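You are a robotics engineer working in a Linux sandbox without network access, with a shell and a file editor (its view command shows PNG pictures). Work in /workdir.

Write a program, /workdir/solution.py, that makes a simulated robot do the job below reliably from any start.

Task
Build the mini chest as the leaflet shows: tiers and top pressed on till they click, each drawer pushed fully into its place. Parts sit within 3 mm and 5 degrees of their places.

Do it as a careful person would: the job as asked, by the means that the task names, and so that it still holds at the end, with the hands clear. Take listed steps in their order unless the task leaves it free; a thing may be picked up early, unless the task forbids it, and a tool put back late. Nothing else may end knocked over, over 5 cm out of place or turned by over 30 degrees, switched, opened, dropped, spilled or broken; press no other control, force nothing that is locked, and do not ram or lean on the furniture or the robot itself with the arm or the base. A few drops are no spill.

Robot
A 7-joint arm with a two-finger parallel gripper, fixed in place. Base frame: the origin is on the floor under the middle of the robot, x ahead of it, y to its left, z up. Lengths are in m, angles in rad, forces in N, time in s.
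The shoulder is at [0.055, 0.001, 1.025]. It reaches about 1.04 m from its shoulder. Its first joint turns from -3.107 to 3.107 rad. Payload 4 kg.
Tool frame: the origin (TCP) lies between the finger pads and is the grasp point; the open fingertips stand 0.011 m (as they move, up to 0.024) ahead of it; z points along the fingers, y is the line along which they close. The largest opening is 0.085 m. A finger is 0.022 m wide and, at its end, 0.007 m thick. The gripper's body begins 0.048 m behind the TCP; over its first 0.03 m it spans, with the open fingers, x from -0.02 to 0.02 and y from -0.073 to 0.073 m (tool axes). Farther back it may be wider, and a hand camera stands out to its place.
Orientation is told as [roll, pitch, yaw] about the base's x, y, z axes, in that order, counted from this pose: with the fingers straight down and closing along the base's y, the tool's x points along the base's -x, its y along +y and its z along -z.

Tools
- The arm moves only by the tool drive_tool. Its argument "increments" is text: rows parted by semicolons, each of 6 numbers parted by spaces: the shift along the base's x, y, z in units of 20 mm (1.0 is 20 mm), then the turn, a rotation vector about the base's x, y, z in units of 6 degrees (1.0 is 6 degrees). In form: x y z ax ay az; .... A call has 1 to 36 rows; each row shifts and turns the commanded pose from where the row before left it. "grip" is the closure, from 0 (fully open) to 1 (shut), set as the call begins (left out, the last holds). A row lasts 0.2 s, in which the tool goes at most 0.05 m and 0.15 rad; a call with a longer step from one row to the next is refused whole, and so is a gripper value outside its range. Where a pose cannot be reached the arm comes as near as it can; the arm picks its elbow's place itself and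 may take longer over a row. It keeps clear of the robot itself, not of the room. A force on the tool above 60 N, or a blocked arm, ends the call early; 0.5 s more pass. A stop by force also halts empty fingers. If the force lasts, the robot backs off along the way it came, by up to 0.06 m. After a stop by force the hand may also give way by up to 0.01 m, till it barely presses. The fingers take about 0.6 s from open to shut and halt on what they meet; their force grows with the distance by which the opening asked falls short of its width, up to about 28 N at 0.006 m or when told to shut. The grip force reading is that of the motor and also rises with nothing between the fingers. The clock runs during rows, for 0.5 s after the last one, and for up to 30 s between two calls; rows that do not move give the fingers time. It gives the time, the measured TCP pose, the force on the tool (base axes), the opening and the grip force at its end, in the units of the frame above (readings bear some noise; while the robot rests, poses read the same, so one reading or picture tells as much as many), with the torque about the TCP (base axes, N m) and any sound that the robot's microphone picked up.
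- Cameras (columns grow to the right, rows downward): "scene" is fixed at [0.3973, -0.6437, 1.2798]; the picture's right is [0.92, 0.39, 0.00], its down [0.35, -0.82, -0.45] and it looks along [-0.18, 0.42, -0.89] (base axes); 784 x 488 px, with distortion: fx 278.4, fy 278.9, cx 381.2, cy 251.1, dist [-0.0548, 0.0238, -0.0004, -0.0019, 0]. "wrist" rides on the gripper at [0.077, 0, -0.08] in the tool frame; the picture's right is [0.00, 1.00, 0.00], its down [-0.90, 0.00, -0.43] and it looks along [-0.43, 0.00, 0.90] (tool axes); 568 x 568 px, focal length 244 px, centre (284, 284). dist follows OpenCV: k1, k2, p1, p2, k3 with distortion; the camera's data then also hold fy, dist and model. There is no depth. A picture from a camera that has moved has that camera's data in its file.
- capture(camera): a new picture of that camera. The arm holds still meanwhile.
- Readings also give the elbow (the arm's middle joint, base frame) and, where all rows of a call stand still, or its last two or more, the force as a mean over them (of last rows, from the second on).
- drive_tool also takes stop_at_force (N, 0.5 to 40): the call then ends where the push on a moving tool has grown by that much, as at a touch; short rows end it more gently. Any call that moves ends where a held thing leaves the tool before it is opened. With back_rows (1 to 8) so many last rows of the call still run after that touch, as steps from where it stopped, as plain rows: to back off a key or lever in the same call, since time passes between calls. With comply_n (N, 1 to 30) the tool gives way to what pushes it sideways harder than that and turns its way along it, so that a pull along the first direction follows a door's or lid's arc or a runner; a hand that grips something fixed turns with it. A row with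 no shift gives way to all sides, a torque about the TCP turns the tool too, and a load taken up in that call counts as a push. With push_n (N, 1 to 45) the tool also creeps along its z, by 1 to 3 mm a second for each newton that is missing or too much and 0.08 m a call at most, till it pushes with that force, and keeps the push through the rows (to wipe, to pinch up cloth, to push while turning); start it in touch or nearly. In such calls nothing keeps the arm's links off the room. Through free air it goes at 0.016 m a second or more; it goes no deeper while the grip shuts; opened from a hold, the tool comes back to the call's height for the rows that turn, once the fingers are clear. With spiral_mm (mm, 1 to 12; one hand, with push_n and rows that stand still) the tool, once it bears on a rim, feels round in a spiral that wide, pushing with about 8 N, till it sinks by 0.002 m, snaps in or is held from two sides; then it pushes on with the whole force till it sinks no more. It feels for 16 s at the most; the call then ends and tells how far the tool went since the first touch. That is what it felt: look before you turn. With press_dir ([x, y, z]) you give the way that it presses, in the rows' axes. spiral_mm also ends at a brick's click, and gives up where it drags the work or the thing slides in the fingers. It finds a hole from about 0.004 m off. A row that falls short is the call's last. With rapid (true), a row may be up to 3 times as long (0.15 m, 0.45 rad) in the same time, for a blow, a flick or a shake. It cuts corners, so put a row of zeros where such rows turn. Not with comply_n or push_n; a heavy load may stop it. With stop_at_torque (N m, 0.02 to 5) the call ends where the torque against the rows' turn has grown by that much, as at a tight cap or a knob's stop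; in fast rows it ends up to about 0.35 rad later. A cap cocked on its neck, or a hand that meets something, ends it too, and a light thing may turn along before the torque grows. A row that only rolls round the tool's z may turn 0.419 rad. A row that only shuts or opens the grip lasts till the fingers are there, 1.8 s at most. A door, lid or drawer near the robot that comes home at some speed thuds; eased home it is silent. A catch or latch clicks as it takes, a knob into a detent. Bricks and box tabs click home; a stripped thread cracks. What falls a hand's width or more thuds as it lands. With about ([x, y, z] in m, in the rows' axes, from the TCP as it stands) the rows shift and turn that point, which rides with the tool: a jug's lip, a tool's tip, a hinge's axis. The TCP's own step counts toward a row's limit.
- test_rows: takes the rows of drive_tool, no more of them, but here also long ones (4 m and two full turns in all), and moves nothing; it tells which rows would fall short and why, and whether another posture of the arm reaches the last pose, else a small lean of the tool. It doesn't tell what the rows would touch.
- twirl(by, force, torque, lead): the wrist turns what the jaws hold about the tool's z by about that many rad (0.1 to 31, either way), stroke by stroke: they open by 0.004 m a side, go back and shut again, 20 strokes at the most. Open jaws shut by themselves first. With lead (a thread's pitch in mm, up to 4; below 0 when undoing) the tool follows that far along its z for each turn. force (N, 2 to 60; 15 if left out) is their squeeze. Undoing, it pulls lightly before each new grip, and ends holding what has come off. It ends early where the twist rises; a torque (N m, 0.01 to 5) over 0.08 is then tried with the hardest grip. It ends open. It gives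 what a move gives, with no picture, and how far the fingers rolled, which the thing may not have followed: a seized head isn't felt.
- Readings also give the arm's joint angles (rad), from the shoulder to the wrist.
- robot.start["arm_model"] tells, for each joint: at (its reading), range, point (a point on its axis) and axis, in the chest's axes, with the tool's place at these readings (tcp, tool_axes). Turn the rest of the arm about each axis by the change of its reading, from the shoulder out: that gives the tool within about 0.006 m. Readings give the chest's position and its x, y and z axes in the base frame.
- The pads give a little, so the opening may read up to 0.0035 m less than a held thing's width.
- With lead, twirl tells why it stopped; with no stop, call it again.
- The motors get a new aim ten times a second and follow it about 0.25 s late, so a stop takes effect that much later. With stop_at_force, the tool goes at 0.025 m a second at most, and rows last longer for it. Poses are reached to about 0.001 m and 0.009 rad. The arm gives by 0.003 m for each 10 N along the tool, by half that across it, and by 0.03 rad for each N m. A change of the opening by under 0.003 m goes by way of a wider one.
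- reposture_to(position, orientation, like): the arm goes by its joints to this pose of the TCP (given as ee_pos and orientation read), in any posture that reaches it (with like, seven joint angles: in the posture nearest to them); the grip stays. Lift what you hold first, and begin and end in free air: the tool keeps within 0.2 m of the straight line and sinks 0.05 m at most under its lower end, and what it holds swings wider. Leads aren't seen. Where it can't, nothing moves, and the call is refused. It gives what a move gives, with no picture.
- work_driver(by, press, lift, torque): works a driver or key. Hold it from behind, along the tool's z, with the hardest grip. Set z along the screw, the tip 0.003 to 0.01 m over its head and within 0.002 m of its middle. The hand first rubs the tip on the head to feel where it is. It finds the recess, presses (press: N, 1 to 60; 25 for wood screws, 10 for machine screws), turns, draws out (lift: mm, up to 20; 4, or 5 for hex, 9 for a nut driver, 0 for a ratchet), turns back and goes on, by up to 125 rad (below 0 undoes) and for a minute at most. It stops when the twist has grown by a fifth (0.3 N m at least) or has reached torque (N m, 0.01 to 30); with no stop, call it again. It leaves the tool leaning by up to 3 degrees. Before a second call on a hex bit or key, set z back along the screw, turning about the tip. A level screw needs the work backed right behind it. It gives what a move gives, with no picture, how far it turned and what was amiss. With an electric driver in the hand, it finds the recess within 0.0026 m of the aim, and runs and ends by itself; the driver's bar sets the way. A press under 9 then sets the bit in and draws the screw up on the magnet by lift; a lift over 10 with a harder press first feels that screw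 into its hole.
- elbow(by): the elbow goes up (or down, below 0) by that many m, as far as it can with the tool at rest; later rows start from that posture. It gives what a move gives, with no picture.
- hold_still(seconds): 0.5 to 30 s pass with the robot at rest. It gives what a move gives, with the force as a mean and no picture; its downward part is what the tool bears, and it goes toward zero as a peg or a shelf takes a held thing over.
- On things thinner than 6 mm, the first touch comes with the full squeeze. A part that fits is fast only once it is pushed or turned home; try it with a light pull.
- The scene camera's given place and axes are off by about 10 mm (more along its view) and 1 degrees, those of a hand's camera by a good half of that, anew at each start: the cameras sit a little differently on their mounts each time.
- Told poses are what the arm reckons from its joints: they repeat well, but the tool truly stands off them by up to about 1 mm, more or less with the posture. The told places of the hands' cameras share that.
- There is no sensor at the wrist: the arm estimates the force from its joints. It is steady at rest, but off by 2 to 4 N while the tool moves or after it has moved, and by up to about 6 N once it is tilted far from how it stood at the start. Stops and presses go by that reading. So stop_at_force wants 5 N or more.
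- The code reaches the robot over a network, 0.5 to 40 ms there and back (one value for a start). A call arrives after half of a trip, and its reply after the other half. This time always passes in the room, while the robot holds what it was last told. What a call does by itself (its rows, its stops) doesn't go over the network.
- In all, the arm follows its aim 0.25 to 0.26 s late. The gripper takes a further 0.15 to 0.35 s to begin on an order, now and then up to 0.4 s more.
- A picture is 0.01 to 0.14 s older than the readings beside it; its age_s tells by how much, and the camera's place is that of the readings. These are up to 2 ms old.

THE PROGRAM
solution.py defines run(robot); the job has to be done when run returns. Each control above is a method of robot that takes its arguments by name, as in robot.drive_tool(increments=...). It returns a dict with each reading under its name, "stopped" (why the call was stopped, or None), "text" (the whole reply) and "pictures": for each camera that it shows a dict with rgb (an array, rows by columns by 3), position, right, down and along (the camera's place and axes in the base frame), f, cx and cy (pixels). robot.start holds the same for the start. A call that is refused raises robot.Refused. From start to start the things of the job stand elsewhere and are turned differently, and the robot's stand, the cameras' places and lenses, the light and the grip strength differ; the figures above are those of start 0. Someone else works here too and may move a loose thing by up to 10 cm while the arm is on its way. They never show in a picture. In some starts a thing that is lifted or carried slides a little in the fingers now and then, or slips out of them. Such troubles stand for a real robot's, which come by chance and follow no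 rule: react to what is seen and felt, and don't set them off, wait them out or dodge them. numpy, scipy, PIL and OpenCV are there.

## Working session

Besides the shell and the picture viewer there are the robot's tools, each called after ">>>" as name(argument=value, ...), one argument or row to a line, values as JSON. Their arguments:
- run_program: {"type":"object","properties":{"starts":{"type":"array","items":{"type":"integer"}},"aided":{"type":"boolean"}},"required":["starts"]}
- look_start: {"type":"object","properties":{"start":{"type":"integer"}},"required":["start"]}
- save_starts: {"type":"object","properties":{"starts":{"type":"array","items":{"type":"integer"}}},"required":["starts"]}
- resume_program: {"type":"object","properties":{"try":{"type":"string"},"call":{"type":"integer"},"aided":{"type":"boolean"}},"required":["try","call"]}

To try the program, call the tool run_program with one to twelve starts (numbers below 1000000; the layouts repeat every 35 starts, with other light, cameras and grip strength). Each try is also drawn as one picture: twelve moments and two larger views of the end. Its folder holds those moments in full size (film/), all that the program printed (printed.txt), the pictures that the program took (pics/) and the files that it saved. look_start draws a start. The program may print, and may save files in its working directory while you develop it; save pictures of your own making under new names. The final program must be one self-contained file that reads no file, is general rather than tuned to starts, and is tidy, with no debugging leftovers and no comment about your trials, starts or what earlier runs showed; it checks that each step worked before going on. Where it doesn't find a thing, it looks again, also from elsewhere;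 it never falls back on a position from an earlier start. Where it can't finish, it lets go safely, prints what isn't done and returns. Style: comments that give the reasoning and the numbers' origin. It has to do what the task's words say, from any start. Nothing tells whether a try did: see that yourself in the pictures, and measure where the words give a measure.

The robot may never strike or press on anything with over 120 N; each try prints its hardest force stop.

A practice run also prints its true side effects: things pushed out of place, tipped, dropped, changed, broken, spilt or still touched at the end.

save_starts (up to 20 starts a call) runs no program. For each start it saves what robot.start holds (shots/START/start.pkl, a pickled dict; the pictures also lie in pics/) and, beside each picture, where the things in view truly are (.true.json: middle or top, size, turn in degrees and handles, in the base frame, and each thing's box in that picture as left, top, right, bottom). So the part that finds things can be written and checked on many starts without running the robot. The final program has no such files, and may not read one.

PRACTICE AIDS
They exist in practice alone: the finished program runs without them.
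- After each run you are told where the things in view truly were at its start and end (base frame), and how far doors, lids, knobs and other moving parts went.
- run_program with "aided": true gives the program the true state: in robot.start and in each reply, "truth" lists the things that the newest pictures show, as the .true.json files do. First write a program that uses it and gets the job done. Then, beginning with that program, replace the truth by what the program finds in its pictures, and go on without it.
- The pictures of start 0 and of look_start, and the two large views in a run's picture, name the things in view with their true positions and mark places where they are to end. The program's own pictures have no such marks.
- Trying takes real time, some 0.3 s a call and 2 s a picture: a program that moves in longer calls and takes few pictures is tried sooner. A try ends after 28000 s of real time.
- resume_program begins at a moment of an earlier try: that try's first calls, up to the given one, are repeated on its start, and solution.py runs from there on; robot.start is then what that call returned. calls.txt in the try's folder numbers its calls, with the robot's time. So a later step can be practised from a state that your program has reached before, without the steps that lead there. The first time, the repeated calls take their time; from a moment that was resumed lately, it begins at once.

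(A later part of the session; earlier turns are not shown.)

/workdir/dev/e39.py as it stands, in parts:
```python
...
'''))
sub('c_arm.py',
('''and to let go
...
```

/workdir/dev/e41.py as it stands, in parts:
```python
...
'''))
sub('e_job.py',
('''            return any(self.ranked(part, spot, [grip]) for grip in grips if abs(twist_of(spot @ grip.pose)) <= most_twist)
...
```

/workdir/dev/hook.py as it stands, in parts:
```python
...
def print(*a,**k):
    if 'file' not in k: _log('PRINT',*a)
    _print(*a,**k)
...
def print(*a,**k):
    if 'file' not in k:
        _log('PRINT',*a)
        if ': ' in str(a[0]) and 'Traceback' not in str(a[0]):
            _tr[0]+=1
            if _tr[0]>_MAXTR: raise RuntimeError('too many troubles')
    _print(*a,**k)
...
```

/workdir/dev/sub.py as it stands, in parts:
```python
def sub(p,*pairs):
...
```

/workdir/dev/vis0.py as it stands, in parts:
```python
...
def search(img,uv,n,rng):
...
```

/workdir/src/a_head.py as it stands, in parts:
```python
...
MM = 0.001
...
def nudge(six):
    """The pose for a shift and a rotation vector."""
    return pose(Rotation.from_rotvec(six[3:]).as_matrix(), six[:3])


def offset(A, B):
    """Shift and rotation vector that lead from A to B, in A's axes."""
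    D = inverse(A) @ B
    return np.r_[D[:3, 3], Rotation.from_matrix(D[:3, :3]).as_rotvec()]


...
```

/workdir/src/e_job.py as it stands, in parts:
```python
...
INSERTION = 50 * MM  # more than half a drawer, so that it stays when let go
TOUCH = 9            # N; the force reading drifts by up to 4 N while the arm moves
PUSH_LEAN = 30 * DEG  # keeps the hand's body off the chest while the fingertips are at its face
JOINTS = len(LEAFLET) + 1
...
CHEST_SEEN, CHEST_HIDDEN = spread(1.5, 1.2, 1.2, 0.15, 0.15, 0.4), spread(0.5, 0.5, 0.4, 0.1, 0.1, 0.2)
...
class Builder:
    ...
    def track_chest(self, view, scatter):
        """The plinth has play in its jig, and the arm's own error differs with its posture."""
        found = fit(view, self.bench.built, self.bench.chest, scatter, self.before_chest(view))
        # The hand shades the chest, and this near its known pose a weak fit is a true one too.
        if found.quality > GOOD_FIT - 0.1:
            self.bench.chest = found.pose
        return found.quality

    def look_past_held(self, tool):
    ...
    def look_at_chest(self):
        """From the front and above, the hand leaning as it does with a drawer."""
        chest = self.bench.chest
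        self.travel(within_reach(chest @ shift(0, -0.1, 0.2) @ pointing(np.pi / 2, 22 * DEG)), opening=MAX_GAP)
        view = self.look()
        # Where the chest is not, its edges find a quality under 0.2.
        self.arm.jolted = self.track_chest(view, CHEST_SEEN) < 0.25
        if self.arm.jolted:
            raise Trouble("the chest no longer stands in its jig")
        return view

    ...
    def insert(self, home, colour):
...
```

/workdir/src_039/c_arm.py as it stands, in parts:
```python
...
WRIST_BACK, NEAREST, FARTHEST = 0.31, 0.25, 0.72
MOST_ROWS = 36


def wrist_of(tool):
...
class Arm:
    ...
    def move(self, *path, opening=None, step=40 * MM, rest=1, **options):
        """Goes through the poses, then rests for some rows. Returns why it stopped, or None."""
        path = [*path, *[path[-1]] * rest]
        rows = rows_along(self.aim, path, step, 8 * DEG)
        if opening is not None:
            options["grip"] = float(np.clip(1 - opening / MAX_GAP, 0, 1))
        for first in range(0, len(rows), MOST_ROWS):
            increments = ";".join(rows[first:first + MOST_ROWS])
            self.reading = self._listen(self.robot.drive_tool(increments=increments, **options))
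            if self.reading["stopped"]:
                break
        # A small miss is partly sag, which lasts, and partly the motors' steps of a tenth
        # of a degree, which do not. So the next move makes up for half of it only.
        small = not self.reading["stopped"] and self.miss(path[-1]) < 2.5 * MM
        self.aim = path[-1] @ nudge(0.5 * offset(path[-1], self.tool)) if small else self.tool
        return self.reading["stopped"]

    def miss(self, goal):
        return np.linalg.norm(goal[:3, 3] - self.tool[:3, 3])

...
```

```bash
cd /workdir; cat > dev/stale.py <<'E'
import re,glob,numpy as np
pat=re.compile(r"move (\d+) (\{.*?\}) at \[(.*?)\] err \[(.*?)\] F \[(.*?)\] gap (\S+) q \[.*?\] (.*) ([\d.]+)s")
for f in sorted(glob.glob('runs/0[2-4]*/log.txt')):
    M=[]
    for l in open(f):
        m=pat.search(l)
        if m: M.append((l.split()[0],m[2],np.array(m[4].split(),float),np.array(m[5].split(),float),m[7].strip()))
        elif 'REPOSTURE' in l: M.append(None)
    for a,b in zip(M,M[1:]):
        if a and b and np.linalg.norm(a[2])>=2.5 and not re.search('[a-z]',a[4]):
            e=a[2]; n=np.linalg.norm(e)
            print(f[5:-8],a[0],a[1][:34].ljust(34),'miss %.1f along-F %.1f'%(n,a[3]@e/n),'next err along %.1f'%(b[2]@e/n),'STOP' if re.search('[a-z]',b[4]) else '')
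E
python dev/stale.py | sort -k1,1 | awk '{print}' | tail -70
```

```text
029_start34 124.7 {}                                 miss 6.4 along-F 1.3 next err along -0.6 
029_start34 129.8 {'step': 0.004}                    miss 6.2 along-F 7.4 next err along -6.2 
029_start34 130.7 {}                                 miss 6.2 along-F 0.8 next err along -0.1 
029_start34 135.9 {'step': 0.004}                    miss 6.0 along-F 9.5 next err along -6.1 
029_start34 136.8 {}                                 miss 6.1 along-F 1.4 next err along 0.3 
029_start34 142.3 {'step': 0.004}                    miss 5.7 along-F 6.9 next err along -6.1 
029_start34 143.2 {}                                 miss 6.1 along-F -0.0 next err along -0.7 
029_start9 189.5 {'opening': 0.085, 'rest': 2}      miss 2.6 along-F -0.1 next err along -0.6 
030_start10 332.9 {'opening': None, 'rest': 2}       miss 3.7 along-F 6.0 next err along 0.3 
030_start10 337.3 {'rest': 2}                        miss 3.8 along-F -0.6 next err along -19.3 STOP
030_start10 375.9 {'opening': None, 'rest': 2}       miss 3.0 along-F 5.5 next err along 0.5 
030_start10 380.2 {'rest': 2}                        miss 3.1 along-F -0.5 next err along -18.0 STOP
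030_start10 569.9 {'opening': 0.085, 'rest': 2}      miss 2.7 along-F 0.1 next err along -0.6 
030_start10 84.8 {'opening': 0.085, 'rest': 2}      miss 4.2 along-F -0.9 next err along -0.1 
030_start28 234.9 {'opening': 0.085, 'rest': 2}      miss 2.9 along-F 0.1 next err along -0.0 
030_start3 145.2 {'opening': 0.085, 'rest': 2}      miss 2.6 along-F 0.7 next err along -0.4 
030_start3 432.5 {'opening': 0.085, 'rest': 2}      miss 3.1 along-F 1.7 next err along 0.2 
030_start34 431.6 {'rest': 2}                        miss 11.7 along-F 15.1 next err along 6.6 
030_start34 434.0 {'rest': 2}                        miss 7.2 along-F 32.8 next err along 42.2 STOP
030_start34 492.9 {'stop_at_force': 6, 'step': 0.001 miss 2.5 along-F 4.2 next err along -2.0 
032_start34 459.4 {'step': 0.0025, 'rest': 6, 'push_ miss 3.1 along-F -6.7 next err along -0.3 
032_start34 462.6 {}                                 miss 7.1 along-F 0.9 next err along -0.7 
035_start34 660.2 {}                                 miss 2.8 along-F 5.7 next err along -1.9 
035_start34 666.0 {'opening': 0.085, 'rest': 2}      miss 2.5 along-F 0.8 next err along 1.2 
036_start35 641.4 {'opening': 0.085, 'rest': 2}      miss 23.2 along-F 33.4 next err along -22.4 
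036_start35 646.6 {'opening': 0.085, 'rest': 2}      miss 22.5 along-F -0.5 next err along -0.3 
036_start35 740.6 {'opening': 0.085, 'rest': 2}      miss 2.7 along-F -0.4 next err along -0.8 
036_start35 804.4 {'stop_at_force': 9}               miss 6.0 along-F 5.3 next err along 0.1 
036_start35 814.7 {}                                 miss 4.5 along-F 0.1 next err along 0.0 
036_start37 478.8 {'opening': None, 'rest': 2}       miss 2.5 along-F 3.9 next err along 0.5 
036_start37 484.9 {'rest': 2}                        miss 2.9 along-F -1.5 next err along -28.2 STOP
036_start37 746.2 {'stop_at_force': 9}               miss 2.8 along-F 4.5 next err along -3.0 
036_start37 752.3 {'rest': 2}                        miss 3.0 along-F -1.1 next err along -20.1 STOP
036_start40 487.9 {'opening': None, 'rest': 2}       miss 4.9 along-F 9.5 next err along -0.6 
036_start40 494.9 {'rest': 2}                        miss 2.7 along-F -6.3 next err along -35.8 STOP
036_start40 841.4 {'opening': None, 'rest': 2}       miss 3.5 along-F 6.3 next err along 10.5 STOP
036_start40 910.0 {'opening': None, 'rest': 2}       miss 4.4 along-F 8.0 next err along -0.3 
036_start40 911.7 {'stop_at_force': 9}               miss 2.6 along-F 5.6 next err along -2.0 
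036_start40 917.8 {'rest': 2}                        miss 3.2 along-F -3.5 next err along -31.8 STOP
036_start42 553.5 {'opening': 0.085, 'rest': 2}      miss 2.8 along-F -2.4 next err along 0.0 
038_start35 120.6 {'opening': 0.085, 'rest': 2}      miss 3.7 along-F 2.0 next err along -0.1 
038_start35 232.0 {'opening': 0.085, 'rest': 2}      miss 2.6 along-F 1.0 next err along -0.5 
038_start35 546.7 {'opening': 0.085, 'rest': 2}      miss 3.0 along-F -1.8 next err along -0.2 
038_start42 529.8 {'step': 0.01}                     miss 2.7 along-F 5.9 next err along 0.5 
038_start42 545.7 {'stop_at_force': 6, 'step': 0.002 miss 2.7 along-F 4.8 next err along -2.8 
038_start42 547.2 {'rest': 2}                        miss 2.9 along-F 1.0 next err along 0.1 
038_start42 645.5 {'stop_at_force': 6, 'step': 0.002 miss 3.3 along-F 7.8 next err along -4.6 
038_start42 647.0 {'step': 0.01}                     miss 4.6 along-F -1.4 next err along -1.0 
038_start42 658.6 {'stop_at_force': 6, 'step': 0.002 miss 2.9 along-F 4.5 next err along 47.2 STOP
039_start70 110.8 {'opening': 0.085, 'rest': 2}      miss 2.6 along-F -0.4 next err along -0.1 
039_start75 232.9 {'opening': None, 'rest': 2}       miss 2.8 along-F 2.3 next err along 0.5 
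039_start77 209.6 {'opening': 0.085, 'rest': 2}      miss 2.7 along-F 0.9 next err along -0.4 
039_start78 191.2 {'step': 0.004}                    miss 4.7 along-F 7.4 next err along -5.2 
039_start78 192.1 {}                                 miss 5.3 along-F 2.2 next err along 0.1 
039_start81 207.6 {'opening': 0.085, 'rest': 2}      miss 3.1 along-F -2.9 next err along 0.2 
039_start85 84.6 {'rest': 2}                        miss 3.2 along-F 3.3 next err along -3.0 
039_start85 90.3 {'rest': 2}                        miss 3.2 along-F -0.7 next err along -1.4 STOP
041_start86 83.3 {'opening': None, 'rest': 2}       miss 13.5 along-F 16.8 next err along -12.8 
041_start86 86.3 {'opening': 0.085, 'rest': 2}      miss 12.8 along-F 2.2 next err along -0.1 
041_start87 228.6 {'opening': 0.085, 'rest': 2}      miss 2.9 along-F -1.5 next err along -0.3 
041_start87 419.1 {'opening': 0.085, 'rest': 2}      miss 2.8 along-F -1.1 next err along -0.8 
041_start88 150.5 {'opening': 0.085, 'rest': 2}      miss 2.6 along-F 0.9 next err along -0.7 
041_start88 99.2 {'opening': 0.085, 'rest': 2}      miss 7.0 along-F 0.8 next err along -0.6 
041_start90 301.4 {'opening': 0.085, 'rest': 2}      miss 3.2 along-F 0.9 next err along -0.3 
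041_start91 347.3 {'opening': 0.085, 'rest': 2}      miss 3.3 along-F -2.5 next err along -0.4 
041_start91 389.2 {'opening': 0.085, 'rest': 2}      miss 2.7 along-F -1.9 next err along -0.5 
041_start92 229.1 {'opening': 0.085, 'rest': 2}      miss 2.5 along-F -0.3 next err along 0.3 
041_start94 285.0 {'stop_at_force': 6, 'step': 0.001 miss 2.5 along-F 4.3 next err along -1.9 
041_start95 247.0 {'opening': 0.085, 'rest': 2}      miss 2.5 along-F 0.5 next err along -0.8 
041_start97 335.9 {'opening': 0.085, 'rest': 2}      miss 2.5 along-F 1.3 next err along -0.4 
```

```bash
cd /workdir; cp -r src src_041; cat > dev/e42.py <<'E'
import sys; sys.path.insert(0,'dev')
from sub import sub
sub('c_arm.py',
(('''        # A small miss is partly sag''','''    def miss(self, goal):'''),
'''        self.aim = self.tool if self.reading["stopped"] else self._aim_after(path[-1])
        return self.reading["stopped"]

    def _aim_after(self, goal):
        if self.miss(goal) < 2.5 * MM:
            # A small miss is partly sag, which lasts, and partly the motors' steps of a tenth
            # of a degree, which do not. So the next move makes up for half of it only.
            return goal @ nudge(0.5 * offset(goal, self.tool))
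        # Where something holds the tool off, the motors go on aiming at the goal.
        push = self.reading["ft_force"] @ (self.tool - goal)[:3, 3] / self.miss(goal)
        return goal if push > FORCE_DRIFT else self.tool

'''),
('''MOST_ROWS = 36
''','''MOST_ROWS = 36
FORCE_DRIFT = 4  # N that the force reading may be off after a move
'''))
sub('e_job.py',
('''TOUCH = 9            # N; the force reading drifts by up to 4 N while the arm moves
''','''TOUCH = 9            # N; well above the force reading's drift
'''),
('''            self.bench.chest = found.pose
        return found.quality
''','''            self.bench.chest = found.pose
        return found
'''),
('''        # Where the chest is not, its edges find a quality under 0.2.
        self.arm.jolted = self.track_chest(view, CHEST_SEEN) < 0.25
        if self.arm.jolted:
''','''        found = self.track_chest(view, CHEST_SEEN)
        # Where the chest is not, its edges find a quality under 0.2. While a fallen part
        # covers most of it, the question stays open.
        self.arm.jolted = found.quality < 0.25
        if self.arm.jolted and found.visible > 0.35:
'''))
E
cat dev/sub.py; python dev/e42.py; sed -n 72,106p src/c_arm.py
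python - <<'E'
import re,glob
import numpy as np
v=[]
for f in sorted(glob.glob('/workdir/runs/0[34]*/log.txt')):
    L=open(f).read().split('\n'); last=''
    for l in L:
        if ' move ' in l: last=l
        m=re.search(r'chest q (\S+) vis (\S+)',l)
        if m and 'gap 0.085' in last: v.append((float(m[2]),float(m[1]),f[14:-8],l.split()[0]))
v.sort(); print(len(v)); print([x for x in v if x[0]>0][:25])
E
```

```text
def sub(p,*pairs):
    p='/workdir/src/'+p; s=open(p).read()
    for a,b in pairs:
        if isinstance(a,tuple):
            i=s.index(a[0]); j=s.index(a[1],i); s=s[:i]+b+s[j:]
        else:
            assert s.count(a)==1,(p,a,s.count(a)); s=s.replace(a,b)
    open(p,'w').write(s)
        heard = str(reply.get("heard", ""))
        self.snaps += heard.count("snap")
        self.pops += heard.count("pop")
        self.jolted |= "pop" in heard
        return reply

    def view(self):
        picture = self._listen(self.robot.capture(camera="wrist"))["pictures"]["wrist"]
        return View(picture, self.tool @ self.mount, self.tool, self.gap, self.balance)

    def move(self, *path, opening=None, step=40 * MM, rest=1, **options):
        """Goes through the poses, then rests for some rows. Returns why it stopped, or None."""
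        path = [*path, *[path[-1]] * rest]
        rows = rows_along(self.aim, path, step, 8 * DEG)
        if opening is not None:
            options["grip"] = float(np.clip(1 - opening / MAX_GAP, 0, 1))
        for first in range(0, len(rows), MOST_ROWS):
            increments = ";".join(rows[first:first + MOST_ROWS])
            self.reading = self._listen(self.robot.drive_tool(increments=increments, **options))
            if self.reading["stopped"]:
                break
        self.aim = self.tool if self.reading["stopped"] else self._aim_after(path[-1])
        return self.reading["stopped"]

    def _aim_after(self, goal):
        if self.miss(goal) < 2.5 * MM:
            # A small miss is partly sag, which lasts, and partly the motors' steps of a tenth
            # of a degree, which do not. So the next move makes up for half of it only.
            return goal @ nudge(0.5 * offset(goal, self.tool))
        # Where something holds the tool off, the motors go on aiming at the goal.
        push = self.reading["ft_force"] @ (self.tool - goal)[:3, 3] / self.miss(goal)
        return goal if push > FORCE_DRIFT else self.tool

    def miss(self, goal):
        return np.linalg.norm(goal[:3, 3] - self.tool[:3, 3])
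228
[(0.89, 0.14, '036_start42', '1247.7'), (0.89, 0.14, '036_start42', '903.3'), (0.89, 0.15, '036_start42', '1051.0'), (0.89, 0.15, '036_start42', '1068.7'), (0.89, 0.15, '036_start42', '1082.5'), (0.89, 0.15, '036_start42', '1096.4'), (0.89, 0.15, '036_start42', '1143.5'), (0.89, 0.15, '036_start42', '1161.4'), (0.89, 0.15, '036_start42', '1187.7'), (0.89, 0.15, '036_start42', '1204.1'), (0.89, 0.15, '036_start42', '1298.8'), (0.89, 0.16, '036_start42', '1174.2'), (0.89, 0.16, '036_start42', '1190.6'), (0.89, 0.16, '036_start42', '1234.1'), (0.89, 0.53, '030_start34', '560.2'), (0.9, 0.14, '036_start42', '1018.8'), (0.9, 0.14, '036_start42', '1130.5'), (0.9, 0.14, '036_start42', '1269.4'), (0.9, 0.15, '036_start42', '1004.0'), (0.9, 0.15, '036_start42', '1066.0'), (0.9, 0.15, '036_start42', '1284.1'), (0.9, 0.16, '036_start42', '1117.4'), (0.9, 0.53, '034_start34', '555.6'), (0.9, 0.54, '033_start34', '488.4'), (0.9, 0.54, '034_start34', '488.5')]
```

```bash
cd /workdir; for s in 88 90 92 96; do echo == $s; cat runs/041_start$s/printed.txt; done; grep -n -B12 -A14 'did not close' runs/041_start92/log.txt | grep -v search | cut -c1-200
```

```text
== 88
teal tier: the teal tier slipped out of the fingers
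teal tier: the teal tier lies otherwise than it seemed
pink tier: the pink tier slipped out of the fingers
right drawer of row 3: the orange drawer slipped out of the fingers
The chest is built.
joints 4 0
== 90
right drawer of row 3: the orange drawer does not sit in the fingers as it was taken
The chest is built.
joints 4 0
== 92
top: the fingers did not close on the white top
top: the white top lies otherwise than it seemed
The chest is built.
joints 4 0
== 96
top: the white top slipped out of the fingers
left drawer of row 1: the yellow drawer does not sit in the fingers as it was taken
left drawer of row 3: the white drawer lies otherwise than it seemed
The chest is built.
joints 4 0
191- 162.4   test True 0.2s
192- 162.4 TAKE white top (-159.2 14.1 0.6 | 0.3 0.0 -89.9) grip w 5 lean 0.0 final True
193- 168.2   move 21 {'opening': 0.085, 'rest': 2} at [-157.    12.8   86.6] err [ 0.4 -1.3 -0.4] F [-0.4  1.6 -0.9] gap 0.0851 q [-0.2  0.2  1.   1.3]   3.4s
194- 168.2 view 18
195- 168.2     meas white top q 0.96 vis 0.98 fill 0.99 (-160.1 14.3 0.6 | 0.1 0.0 -90.0) 
196- 168.2     meas white drawer q 0.84 vis 0.60 fill 0.99 (-109.6 -145.9 0.4 | 0.4 0.0 177.3) 
197- 168.2     meas orange drawer q 0.81 vis 0.89 fill 0.98 (-242.2 -96.2 0.8 | 0.0 0.1 91.4) 
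198- 169.9   move 1 {'opening': 0.018, 'rest': 3} at [-158.    13.8   76.7] err [ 0.3 -0.5 -0.3] F [ 0.1  1.2 -0.1] gap 0.0179 q [-0.2  0.2  1.   1.3]   1.7s
199- 172.4   move 1 {'stop_at_force': 9} at [-158.4   13.6   31.8] err [-0.2 -0.7 -0.2] F [ 0.2  0.9 -0.9] gap 0.0179 q [-0.2  0.2  0.9  1.3]   3.4s
200- 174.1   move 1 {'opening': 0, 'rest': 3} at [-158.4   13.6   31.7] err [-0.1 -0.3 -0.2] F [ 0.4  0.8 -1.2] gap 0.0 q [-0.2  0.2  0.9  1.3]   2.7s
201- 175.8   move 1 {'opening': 0.018, 'rest': 3} at [-158.4   13.6   31.7] err [-0.1 -0.2 -0.1] F [ 0.4  0.8 -1.4] gap 0.0179 q [-0.2  0.2  0.9  1.3]   1.5s
202- 176.9   move 1 {} at [-158.3   14.3   77. ] err [ 0.   0.1 -0. ] F [-0.5  1.1 -1.4] gap 0.0179 q [-0.2  0.2  1.   1.3]   2.5s
203: 176.9 PRINT top: the fingers did not close on the white top
204- 176.9   test True 0.3s
205- 176.9   test True 0.2s
206- 176.9 TAKE white top (-160.1 14.3 0.6 | 0.1 0.0 -90.0) grip w 5 lean -5.0 final True
207- 178.9   move 5 {'opening': 0.085, 'rest': 2} at [-155.9   14.6   88.5] err [0.2 0.3 0.6] F [ 0.1  0.6 -0.9] gap 0.0851 q [-0.2  0.1  1.   1.4]   1.4s
208- 178.9 view 19
209- 178.9     meas white top q 0.00 vis 0.97 fill 0.15 (-151.4 17.7 0.0 | 0.0 -0.0 -89.7) 
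210- 178.9     meas white top q 0.00 vis 0.93 fill 0.11 (-147.7 23.4 0.0 | 0.1 -0.0 -89.6) 
211- 178.9     meas white drawer q 0.85 vis 0.54 fill 0.99 (-109.6 -145.9 0.1 | 0.3 0.0 177.3) 
212- 178.9     meas orange drawer q 0.83 vis 0.98 fill 0.98 (-242.1 -96.2 0.7 | 0.0 0.1 91.4) 
217- 178.9 PRINT top: the white top lies otherwise than it seemed
```

```bash
cd /workdir; cat dev/build.sh; dev/build.sh dev; python -c "import ast;ast.parse(open('solution.py').read())"
```

```text
#!/bin/bash
cd /workdir; if [ "$1" = final ]; then cat src/*.py > solution.py; else cat src/*.py dev/hook.py $2 > solution.py; fi; python3 -m py_compile solution.py && wc -l solution.py
1874 solution.py
```

>>> run_program(
  starts=[86,98,99,100,101,102,103,104,106,108,109,111],
)

```text
start 86: the program ran to its end; ended at 500 s after 317 calls; force stops 0; side effects: none; picture: runs/042_start86/film.png
truly, at the start (base frame, m): little yellow drawer middle [0.201, -0.795, 0.744], turned 68.0 degrees; little white drawer middle [0.427, -0.279, 0.744], turned -42.0 degrees; little orange drawer middle [0.594, -0.227, 0.744], turned -45.0 degrees; little yellow drawer middle [0.512, -0.165, 0.744], turned 5.0 degrees; little white drawer middle [0.014, -0.644, 0.744], turned -54.0 degrees; little orange drawer middle [0.305, -0.607, 0.744], turned 140.0 degrees; purple drawer tier middle [0.207, -0.542, 0.752], turned -135.0 degrees; teal drawer tier middle [0.695, -0.349, 0.752], turned -52.0 degrees; pink drawer tier middle [0.325, -0.401, 0.752], turned 62.0 degrees; trinket top middle [0.544, -0.41, 0.738], turned -45.0 degrees; hand vacuum middle [-0.453, -0.452, 0.976], turned -37.0 degrees
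truly, at the end (base frame, m): little yellow drawer middle [0.395, -0.529, 0.801], turned -135.0 degrees; little white drawer middle [0.395, -0.529, 0.761], turned -135.0 degrees; little orange drawer middle [0.438, -0.487, 0.801], turned -135.0 degrees; little yellow drawer middle [0.438, -0.487, 0.761], turned -135.0 degrees; little white drawer middle [0.438, -0.486, 0.842], turned -135.0 degrees; little orange drawer middle [0.395, -0.529, 0.842], turned -135.0 degrees; purple drawer tier middle [0.421, -0.513, 0.766], turned -135.0 degrees; teal drawer tier middle [0.421, -0.513, 0.806], turned -135.0 degrees; pink drawer tier middle [0.421, -0.513, 0.846], turned -135.0 degrees; trinket top middle [0.421, -0.513, 0.872], turned 45.0 degrees; blue project board middle [0.378, -0.47, 0.729], turned -135.0 degrees; drawer plinth middle [0.421, -0.513, 0.739], turned -135.0 degrees; mini chest leaflet middle [0.558, -0.695, 0.853], turned -140.0 degrees
left drawer of row 2: the orange drawer lies otherwise than it seemed
left drawer of row 2: the orange drawer lies otherwise than it seemed
The chest is built.
joints 4 0

start 98: the program ran to its end; ended at 506 s after 325 calls; force stops 0; side effects: none; picture: runs/042_start98/film.png
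truly, at the start (base frame, m): little yellow drawer middle [0.198, -0.751, 0.74], turned 1.0 degrees; little white drawer middle [0.415, -0.275, 0.744], turned -160.0 degrees; little orange drawer middle [0.687, -0.15, 0.744], turned -59.0 degrees; little yellow drawer middle [0.508, -0.207, 0.744], turned 145.0 degrees; little white drawer middle [0.094, -0.589, 0.744], turned 151.0 degrees; little orange drawer middle [0.176, -0.497, 0.744], turned 145.0 degrees; purple drawer tier middle [0.282, -0.386, 0.752], turned -117.0 degrees; teal drawer tier middle [0.788, -0.326, 0.75], turned 150.0 degrees; pink drawer tier middle [0.381, -0.574, 0.752], turned -135.0 degrees; trinket top middle [0.593, -0.3, 0.738], turned 54.0 degrees; hand vacuum middle [-0.382, -0.381, 0.976], turned -37.0 degrees
truly, at the end (base frame, m): little yellow drawer middle [0.466, -0.458, 0.801], turned -135.0 degrees; little white drawer middle [0.466, -0.458, 0.761], turned -135.0 degrees; little orange drawer middle [0.509, -0.416, 0.801], turned -135.0 degrees; little yellow drawer middle [0.508, -0.416, 0.761], turned -135.0 degrees; little white drawer middle [0.509, -0.416, 0.842], turned -135.0 degrees; little orange drawer middle [0.466, -0.459, 0.842], turned -135.0 degrees; purple drawer tier middle [0.492, -0.442, 0.766], turned -135.0 degrees; teal drawer tier middle [0.492, -0.442, 0.806], turned -135.0 degrees; pink drawer tier middle [0.492, -0.442, 0.846], turned -135.0 degrees; trinket top middle [0.492, -0.442, 0.872], turned -135.0 degrees; blue project board middle [0.449, -0.399, 0.729], turned -135.0 degrees; drawer plinth middle [0.492, -0.442, 0.739], turned -135.0 degrees; mini chest leaflet middle [0.636, -0.623, 0.853], turned -138.0 degrees
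The chest is built.
joints 4 0

start 99: the program ran to its end; ended at 578 s after 350 calls; force stops 0; side effects: none; picture: runs/042_start99/film.png
truly, at the start (base frame, m): little yellow drawer middle [0.379, -0.705, 0.743], turned 144.0 degrees; little white drawer middle [0.56, -0.109, 0.744], turned 129.0 degrees; little orange drawer middle [0.7, -0.12, 0.744], turned -45.0 degrees; little yellow drawer middle [0.643, -0.025, 0.744], turned 101.0 degrees; little white drawer middle [0.113, -0.55, 0.742], turned -87.0 degrees; little orange drawer middle [0.255, -0.594, 0.744], turned 135.0 degrees; purple drawer tier middle [0.308, -0.38, 0.752], turned -88.0 degrees; teal drawer tier middle [0.814, -0.214, 0.752], turned -38.0 degrees; pink drawer tier middle [0.418, -0.518, 0.752], turned -132.0 degrees; trinket top middle [0.651, -0.304, 0.738], turned -45.0 degrees; blue project board middle [0.485, -0.364, 0.729], turned -135.0 degrees; drawer plinth middle [0.527, -0.406, 0.739], turned -135.0 degrees
truly, at the end (base frame, m): little yellow drawer middle [0.501, -0.423, 0.801], turned -135.0 degrees; little white drawer middle [0.501, -0.423, 0.761], turned -135.0 degrees; little orange drawer middle [0.544, -0.381, 0.801], turned -135.0 degrees; little yellow drawer middle [0.544, -0.381, 0.761], turned -135.0 degrees; little white drawer middle [0.113, -0.55, 0.742], turned -87.0 degrees; little orange drawer middle [0.255, -0.594, 0.744], turned 135.0 degrees; purple drawer tier middle [0.527, -0.407, 0.766], turned -135.0 degrees; teal drawer tier middle [0.527, -0.407, 0.806], turned -135.0 degrees; pink drawer tier middle [0.527, -0.407, 0.846], turned -135.0 degrees; trinket top middle [0.527, -0.407, 0.872],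 turned 45.0 degrees
left drawer of row 3: the white drawer is not where it was
left drawer of row 3: the white drawer is not where it was
left drawer of row 3: the white drawer is not where it was
left drawer of row 3: the white drawer is not where it was
left drawer of row 3: the white drawer is not where it was
left drawer of row 3: the white drawer is not where it was
left drawer of row 3: the white drawer is not where it was
left drawer of row 3: the white drawer is not where it was
left drawer of row 3: the white drawer is not where it was
left drawer of row 3: the white drawer is not where it was
left drawer of row 3: the white drawer is not where it was
left drawer of row 3: the white drawer is not where it was
Not done: left drawer of row 3, right drawer of row 3, last check
joints 4 0

start 100: the program ran to its end; ended at 467 s after 280 calls; force stops 0; side effects: none; picture: runs/042_start100/film.png
truly, at the start (base frame, m): little yellow drawer middle [0.607, -0.38, 0.744], turned -8.0 degrees; little white drawer middle [0.385, 0.101, 0.744], turned -33.0 degrees; little orange drawer middle [0.48, 0.21, 0.744], turned 0.0 degrees; little yellow drawer middle [0.355, 0.235, 0.744], turned -173.0 degrees; little white drawer middle [0.364, -0.429, 0.744], turned 84.0 degrees; little orange drawer middle [0.544, -0.554, 0.735], turned -90.0 degrees; purple drawer tier middle [0.469, -0.318, 0.752], turned 15.0 degrees; teal drawer tier middle [0.688, 0.185, 0.749], turned 97.0 degrees; pink drawer tier middle [0.386, -0.116, 0.752], turned 71.0 degrees; trinket top middle [0.516, 0.042, 0.738], turned -89.0 degrees; hand vacuum middle [-0.101, -0.69, 0.976], turned 8.0 degrees
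truly, at the end (base frame, m): little yellow drawer middle [0.554, -0.146, 0.801], turned -90.0 degrees; little white drawer middle [0.554, -0.086, 0.842], turned -90.0 degrees; little orange drawer middle [0.554, -0.085, 0.801], turned -90.0 degrees; little yellow drawer middle [0.554, -0.086, 0.761], turned -90.0 degrees; little white drawer middle [0.554, -0.146, 0.761], turned -90.0 degrees; little orange drawer middle [0.554, -0.146, 0.842], turned -90.0 degrees; purple drawer tier middle [0.561, -0.116, 0.766], turned -90.0 degrees; teal drawer tier middle [0.561, -0.116, 0.806], turned -90.0 degrees; pink drawer tier middle [0.561, -0.116, 0.846], turned -90.0 degrees; trinket top middle [0.561, -0.116, 0.872], turned 90.0 degrees; blue project board middle [0.5, -0.115, 0.729], turned -90.0 degrees; drawer plinth middle [0.561, -0.116, 0.739], turned -90.0 degrees; mini chest leaflet middle [0.792, -0.133, 0.853], turned -90.0 degrees
The chest is built.
joints 4 0

start 101: the program ran to its end; ended at 506 s after 328 calls; force stops 0; side effects: none; picture: runs/042_start101/film.png
truly, at the start (base frame, m): little yellow drawer middle [0.385, -0.775, 0.743], turned -96.0 degrees; little white drawer middle [0.525, -0.22, 0.744], turned 126.0 degrees; little orange drawer middle [0.725, -0.189, 0.744], turned 126.0 degrees; little yellow drawer middle [0.663, -0.099, 0.744], turned 166.0 degrees; little white drawer middle [0.235, -0.478, 0.744], turned -33.0 degrees; little orange drawer middle [0.33, -0.561, 0.744], turned -45.0 degrees; purple drawer tier middle [0.441, -0.373, 0.752], turned -59.0 degrees; teal drawer tier middle [0.801, -0.245, 0.752], turned -135.0 degrees; pink drawer tier middle [0.451, -0.574, 0.752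], turned -135.0 degrees; trinket top middle [0.686, -0.339, 0.738], turned -45.0 degrees; hand vacuum middle [-0.312, -0.381, 0.976], turned -37.0 degrees; white chest top drawer middle [-0.28, -0.351, 0.743], slid to 0.0 (shut 0.0, open 0.3)
truly, at the end (base frame, m): little yellow drawer middle [0.536, -0.459, 0.801], turned -135.0 degrees; little white drawer middle [0.579, -0.416, 0.842], turned -135.0 degrees; little orange drawer middle [0.537, -0.459, 0.842], turned -135.0 degrees; little yellow drawer middle [0.579, -0.416, 0.761], turned -135.0 degrees; little white drawer middle [0.536, -0.459, 0.761], turned -135.0 degrees; little orange drawer middle [0.579, -0.416, 0.801], turned -135.0 degrees; purple drawer tier middle [0.563, -0.442, 0.766], turned -135.0 degrees; teal drawer tier middle [0.563, -0.442, 0.806], turned -135.0 degrees; pink drawer tier middle [0.563, -0.442, 0.846], turned -135.0 degrees; trinket top middle [0.563, -0.442, 0.872], turned 45.0 degrees; blue project board middle [0.52, -0.399, 0.729], turned -135.0 degrees; drawer plinth middle [0.563, -0.442, 0.739], turned -135.0 degrees; mini chest leaflet middle [0.707, -0.635, 0.853], turned -134.0 degrees
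truly, parts that move: white chest top drawer slides from 0 (shut) to 300 (open) mm: 0 at the start, 0 to 0 on the way, 0 at the end
right drawer of row 2: the yellow drawer lies otherwise than it seemed
The chest is built.
joints 4 0

start 102: the program ran to its end; ended at 557 s after 350 calls; force stops 0; side effects: none; picture: runs/042_start102/film.png
truly, at the start (base frame, m): little yellow drawer middle [-0.016, -0.8, 0.735], turned 58.0 degrees; little white drawer middle [0.267, -0.297, 0.744], turned -77.0 degrees; little orange drawer middle [0.523, -0.226, 0.744], turned -45.0 degrees; little yellow drawer middle [0.439, -0.169, 0.744], turned -150.0 degrees; little white drawer middle [-0.02, -0.586, 0.744], turned -63.0 degrees; little orange drawer middle [0.169, -0.872, 0.74], turned -62.0 degrees; purple drawer tier middle [0.172, -0.479, 0.752], turned -114.0 degrees; teal drawer tier middle [0.614, -0.342, 0.752], turned -53.0 degrees; pink drawer tier middle [0.131, -0.708, 0.752], turned -163.0 degrees; trinket top middle [0.466, -0.389, 0.738], turned 141.0 degrees; hand vacuum power button middle [-0.46, -0.501, 1.052], slid to -0.0 (shut 0.0, open 0.002)
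truly, at the end (base frame, m): little yellow drawer middle [0.325, -0.529, 0.801], turned -135.0 degrees; little white drawer middle [0.325, -0.529, 0.761], turned -135.0 degrees; little orange drawer middle [0.367, -0.486, 0.801], turned -135.0 degrees; little yellow drawer middle [0.368, -0.486, 0.761], turned -135.0 degrees; little white drawer middle [0.368, -0.486, 0.842], turned -135.0 degrees; little orange drawer middle [0.325, -0.529, 0.842], turned -135.0 degrees; purple drawer tier middle [0.351, -0.513, 0.766], turned -135.0 degrees; teal drawer tier middle [0.351, -0.513, 0.806], turned -135.0 degrees; pink drawer tier middle [0.351, -0.513, 0.846], turned -135.0 degrees; trinket top middle [0.351, -0.513, 0.872], turned -135.0 degrees; blue project board middle [0.308, -0.47, 0.729], turned -135.0 degrees; drawer plinth middle [0.351, -0.513, 0.739], turned -135.0 degrees; mini chest leaflet middle [0.498, -0.665, 0.853], turned -135.0 degrees
truly, parts that move: hand vacuum power button slides from 0 (shut) to 2 (open) mm: -0 at the start, -0 to -0 on the way, -0 at the end
top: the white top slipped out of the fingers
left drawer of row 2: the orange drawer slipped out of the fingers
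right drawer of row 3: the orange drawer slipped out of the fingers
The chest is built.
joints 4 0

start 103: the program ran to its end; ended at 506 s after 318 calls; force stops 0; side effects: none; picture: runs/042_start103/film.png
truly, at the start (base frame, m): little yellow drawer middle [0.202, -0.716, 0.744], turned 39.0 degrees; little white drawer middle [0.285, -0.323, 0.744], turned 33.0 degrees; little orange drawer middle [0.558, -0.12, 0.744], turned -45.0 degrees; little yellow drawer middle [0.463, -0.062, 0.744], turned -14.0 degrees; little white drawer middle [0.032, -0.678, 0.735], turned 20.0 degrees; little orange drawer middle [0.111, -0.572, 0.744], turned 128.0 degrees; purple drawer tier middle [0.152, -0.418, 0.752], turned 134.0 degrees; teal drawer tier middle [0.651, -0.206, 0.752], turned -66.0 degrees; pink drawer tier middle [0.275, -0.539, 0.752], turned -135.0 degrees; trinket top middle [0.509, -0.304, 0.738], turned -45.0 degrees; drawer plinth middle [0.386, -0.406, 0.739], turned -135.0 degrees; blue project board middle [0.343, -0.364, 0.729], turned -135.0 degrees
truly, at the end (base frame, m): little yellow drawer middle [0.36, -0.423, 0.801], turned -135.0 degrees; little white drawer middle [0.36, -0.423, 0.761], turned -135.0 degrees; little orange drawer middle [0.402, -0.381, 0.801], turned -135.0 degrees; little yellow drawer middle [0.402, -0.381, 0.761], turned -135.0 degrees; little white drawer middle [0.403, -0.38, 0.842], turned -135.0 degrees; little orange drawer middle [0.36, -0.423, 0.842], turned -135.0 degrees; purple drawer tier middle [0.386, -0.407, 0.766], turned -135.0 degrees; teal drawer tier middle [0.386, -0.407, 0.806], turned -135.0 degrees; pink drawer tier middle [0.386, -0.407, 0.846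], turned -135.0 degrees; trinket top middle [0.386, -0.407, 0.872], turned 45.0 degrees; blue project board middle [0.343, -0.364, 0.729], turned -135.0 degrees; drawer plinth middle [0.386, -0.407, 0.739], turned -135.0 degrees; mini chest leaflet middle [0.537, -0.589, 0.853], turned -133.0 degrees
The chest is built.
joints 4 0

start 104: the program ran to its end; ended at 531 s after 321 calls; force stops 0; side effects: none; picture: runs/042_start104/film.png
truly, at the start (base frame, m): little yellow drawer middle [0.293, -0.699, 0.744], turned 103.0 degrees; little white drawer middle [0.419, -0.282, 0.744], turned -117.0 degrees; little orange drawer middle [0.654, -0.111, 0.744], turned 36.0 degrees; little yellow drawer middle [0.597, -0.018, 0.744], turned -45.0 degrees; little white drawer middle [0.095, -0.623, 0.735], turned 95.0 degrees; little orange drawer middle [0.171, -0.487, 0.744], turned -33.0 degrees; purple drawer tier middle [0.264, -0.37, 0.752], turned 179.0 degrees; teal drawer tier middle [0.775, -0.215, 0.752], turned -101.0 degrees; pink drawer tier middle [0.381, -0.503, 0.752], turned -135.0 degrees; trinket top middle [0.48, -0.145, 0.738], turned -35.0 degrees; blue project board middle [0.449, -0.329, 0.729], turned -135.0 degrees; drawer plinth middle [0.492, -0.371, 0.739], turned -135.0 degrees
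truly, at the end (base frame, m): little yellow drawer middle [0.465, -0.389, 0.801], turned -135.0 degrees; little white drawer middle [0.466, -0.388, 0.761], turned -135.0 degrees; little orange drawer middle [0.509, -0.345, 0.801], turned -135.0 degrees; little yellow drawer middle [0.508, -0.346, 0.761], turned -135.0 degrees; little white drawer middle [0.509, -0.345, 0.842], turned -135.0 degrees; little orange drawer middle [0.466, -0.388, 0.842], turned -135.0 degrees; purple drawer tier middle [0.492, -0.372, 0.766], turned -135.0 degrees; teal drawer tier middle [0.492, -0.372, 0.806], turned -135.0 degrees; pink drawer tier middle [0.492, -0.372, 0.846], turned -135.0 degrees; trinket top middle [0.492, -0.372, 0.872], turned 45.0 degrees; blue project board middle [0.449, -0.329, 0.729], turned -135.0 degrees; drawer plinth middle [0.492, -0.372, 0.739], turned -135.0 degrees; mini chest leaflet middle [0.64, -0.519, 0.853], turned -135.0 degrees
The chest is built.
joints 4 0

start 106: the program ran to its end; ended at 544 s after 333 calls; force stops 0; side effects: none; picture: runs/042_start106/film.png
truly, at the start (base frame, m): little yellow drawer middle [0.259, -0.747, 0.744], turned -5.0 degrees; little white drawer middle [0.427, -0.183, 0.744], turned -28.0 degrees; little orange drawer middle [0.629, -0.12, 0.744], turned -45.0 degrees; little yellow drawer middle [0.544, -0.067, 0.744], turned -138.0 degrees; little white drawer middle [0.163, -0.677, 0.741], turned -56.0 degrees; little orange drawer middle [0.359, -0.502, 0.744], turned 139.0 degrees; purple drawer tier middle [0.087, -0.547, 0.752], turned -7.0 degrees; teal drawer tier middle [0.727, -0.227, 0.752], turned 95.0 degrees; pink drawer tier middle [0.332, -0.307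, 0.752], turned 104.0 degrees; trinket top middle [0.58, -0.304, 0.738], turned -45.0 degrees; hand vacuum middle [-0.418, -0.346, 0.976], turned -37.0 degrees
truly, at the end (base frame, m): little yellow drawer middle [0.43, -0.424, 0.801], turned -135.0 degrees; little white drawer middle [0.43, -0.424, 0.761], turned -135.0 degrees; little orange drawer middle [0.473, -0.381, 0.801], turned -135.0 degrees; little yellow drawer middle [0.473, -0.381, 0.761], turned -135.0 degrees; little white drawer middle [0.473, -0.381, 0.842], turned -135.0 degrees; little orange drawer middle [0.43, -0.424, 0.842], turned -135.0 degrees; purple drawer tier middle [0.456, -0.407, 0.766], turned -135.0 degrees; teal drawer tier middle [0.456, -0.407, 0.806], turned -135.0 degrees; pink drawer tier middle [0.456, -0.407, 0.846], turned -135.0 degrees; trinket top middle [0.456, -0.407, 0.872], turned 45.0 degrees; blue project board middle [0.414, -0.364, 0.729], turned -135.0 degrees; drawer plinth middle [0.456, -0.407, 0.739], turned -135.0 degrees; mini chest leaflet middle [0.612, -0.577, 0.853], turned -131.0 degrees
The chest is built.
joints 4 0

start 108: the program ran to its end; ended at 491 s after 306 calls; force stops 0; side effects: none; picture: runs/042_start108/film.png
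truly, at the start (base frame, m): little yellow drawer middle [0.267, -0.746, 0.743], turned 174.0 degrees; little white drawer middle [0.381, -0.259, 0.744], turned -114.0 degrees; little orange drawer middle [0.61, -0.221, 0.744], turned -27.0 degrees; little yellow drawer middle [0.537, -0.066, 0.744], turned -37.0 degrees; little white drawer middle [0.015, -0.612, 0.741], turned 126.0 degrees; little orange drawer middle [0.179, -0.691, 0.744], turned 134.0 degrees; purple drawer tier middle [0.207, -0.472, 0.752], turned -135.0 degrees; teal drawer tier middle [0.733, -0.316, 0.749], turned -156.0 degrees; pink drawer tier middle [0.29, -0.602, 0.752], turned -42.0 degrees; trinket top middle [0.545, -0.339, 0.738], turned -45.0 degrees; blue project board middle [0.378, -0.399, 0.729], turned -135.0 degrees; drawer plinth middle [0.421, -0.442, 0.739], turned -135.0 degrees; mini chest leaflet middle [0.577, -0.616, 0.853], turned -132.0 degrees
truly, at the end (base frame, m): little yellow drawer middle [0.396, -0.458, 0.801], turned -135.0 degrees; little white drawer middle [0.438, -0.416, 0.842], turned -135.0 degrees; little orange drawer middle [0.439, -0.415, 0.801], turned -135.0 degrees; little yellow drawer middle [0.438, -0.416, 0.761], turned -135.0 degrees; little white drawer middle [0.396, -0.458, 0.761], turned -135.0 degrees; little orange drawer middle [0.396, -0.458, 0.842], turned -135.0 degrees; purple drawer tier middle [0.422, -0.442, 0.766], turned -135.0 degrees; teal drawer tier middle [0.422, -0.442, 0.806], turned -135.0 degrees; pink drawer tier middle [0.422, -0.442, 0.846], turned -135.0 degrees; trinket top middle [0.422, -0.442, 0.872], turned 45.0 degrees; blue project board middle [0.378, -0.399, 0.729], turned -135.0 degrees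; drawer plinth middle [0.422, -0.442, 0.739], turned -135.0 degrees; mini chest leaflet middle [0.577, -0.616, 0.853], turned -132.0 degrees
right drawer of row 1: the white drawer lies otherwise than it seemed
The chest is built.
joints 4 0

start 109: the program ran to its end; ended at 633 s after 403 calls; force stops 0; side effects: none; picture: runs/042_start109/film.png
truly, at the start (base frame, m): little yellow drawer middle [0.211, -0.741, 0.744], turned 70.0 degrees; little white drawer middle [0.362, -0.323, 0.744], turned 112.0 degrees; little orange drawer middle [0.629, -0.191, 0.744], turned -45.0 degrees; little yellow drawer middle [0.587, -0.097, 0.744], turned -126.0 degrees; little white drawer middle [0.148, -0.52, 0.744], turned -58.0 degrees; little orange drawer middle [0.097, -0.622, 0.744], turned 57.0 degrees; purple drawer tier middle [0.292, -0.444, 0.752], turned -66.0 degrees; teal drawer tier middle [0.743, -0.332, 0.752], turned 124.0 degrees; pink drawer tier middle [0.345, -0.609, 0.752], turned -135.0 degrees; trinket top middle [0.58, -0.375, 0.738], turned -45.0 degrees; hand vacuum power button middle [-0.354, -0.465, 1.052], slid to -0.0 (shut 0.0, open 0.002); hand vacuum middle [-0.418, -0.417, 0.976], turned -37.0 degrees
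truly, at the end (base frame, m): little yellow drawer middle [0.43, -0.494, 0.801], turned -135.0 degrees; little white drawer middle [0.431, -0.494, 0.761], turned -135.0 degrees; little orange drawer middle [0.473, -0.451, 0.801], turned -135.0 degrees; little yellow drawer middle [0.474, -0.451, 0.761], turned -135.0 degrees; little white drawer middle [0.473, -0.451, 0.842], turned -135.0 degrees; little orange drawer middle [0.431, -0.494, 0.842], turned -135.0 degrees; purple drawer tier middle [0.457, -0.478, 0.766], turned -135.0 degrees; teal drawer tier middle [0.457, -0.478, 0.806], turned -135.0 degrees; pink drawer tier middle [0.457, -0.478, 0.846], turned -135.0 degrees; trinket top middle [0.457, -0.478, 0.872], turned 45.0 degrees; blue project board middle [0.414, -0.435, 0.729], turned -135.0 degrees; drawer plinth middle [0.457, -0.478, 0.739], turned -135.0 degrees; mini chest leaflet middle [0.615, -0.632, 0.853], turned -137.0 degrees
truly, parts that move: hand vacuum power button slides from 0 (shut) to 2 (open) mm: -0 at the start, -0 to -0 on the way, -0 at the end; white chest top drawer slides from 0 (shut) to 300 (open) mm: 0 at the start, 0 to 0 on the way, 0 at the end
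purple tier: the purple tier slipped out of the fingers
pink tier: the pink tier slipped out of the fingers
pink tier: the pink tier slipped out of the fingers
pink tier: the pink tier lies otherwise than it seemed
left drawer of row 1: the white drawer does not sit in the fingers as it was taken
left drawer of row 3: the white drawer slipped out of the fingers
The chest is built.
joints 4 0

start 111: the program ran to its end; ended at 509 s after 310 calls; force stops 0; side effects: none; picture: runs/042_start111/film.png
truly, at the start (base frame, m): little yellow drawer middle [0.643, -0.567, 0.735], turned 84.0 degrees; little white drawer middle [0.485, -0.056, 0.744], turned -91.0 degrees; little orange drawer middle [0.53, 0.21, 0.744], turned 0.0 degrees; little yellow drawer middle [0.472, 0.047, 0.744], turned -73.0 degrees; little white drawer middle [0.431, -0.459, 0.744], turned 138.0 degrees; little orange drawer middle [0.758, -0.452, 0.735], turned -162.0 degrees; purple drawer tier middle [0.464, -0.29, 0.752], turned -102.0 degrees; teal drawer tier middle [0.663, 0.21, 0.752], turned 169.0 degrees; pink drawer tier middle [0.612, -0.282, 0.752], turned 93.0 degrees; trinket top middle [0.482, -0.147, 0.738], turned -179.0 degrees; blue project board middle [0.55, -0.115, 0.729], turned -90.0 degrees; drawer plinth middle [0.61, -0.115, 0.739], turned -90.0 degrees; mini chest leaflet middle [0.833, -0.107, 0.853], turned -89.0 degrees
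truly, at the end (base frame, m): little yellow drawer middle [0.604, -0.145, 0.801], turned -90.0 degrees; little white drawer middle [0.604, -0.146, 0.761], turned -90.0 degrees; little orange drawer middle [0.604, -0.085, 0.801], turned -90.0 degrees; little yellow drawer middle [0.604, -0.086, 0.761], turned -90.0 degrees; little white drawer middle [0.604, -0.085, 0.842], turned -90.0 degrees; little orange drawer middle [0.604, -0.145, 0.842], turned -90.0 degrees; purple drawer tier middle [0.611, -0.115, 0.766], turned -90.0 degrees; teal drawer tier middle [0.611, -0.115, 0.806], turned -90.0 degrees; pink drawer tier middle [0.611, -0.115, 0.846], turned -90.0 degrees; trinket top middle [0.611, -0.115, 0.872], turned 90.0 degrees; blue project board middle [0.55, -0.115, 0.729], turned -90.0 degrees; drawer plinth middle [0.611, -0.115, 0.739], turned -90.0 degrees; mini chest leaflet middle [0.833, -0.107, 0.853], turned -89.0 degrees
The chest is built.
joints 4 0
```

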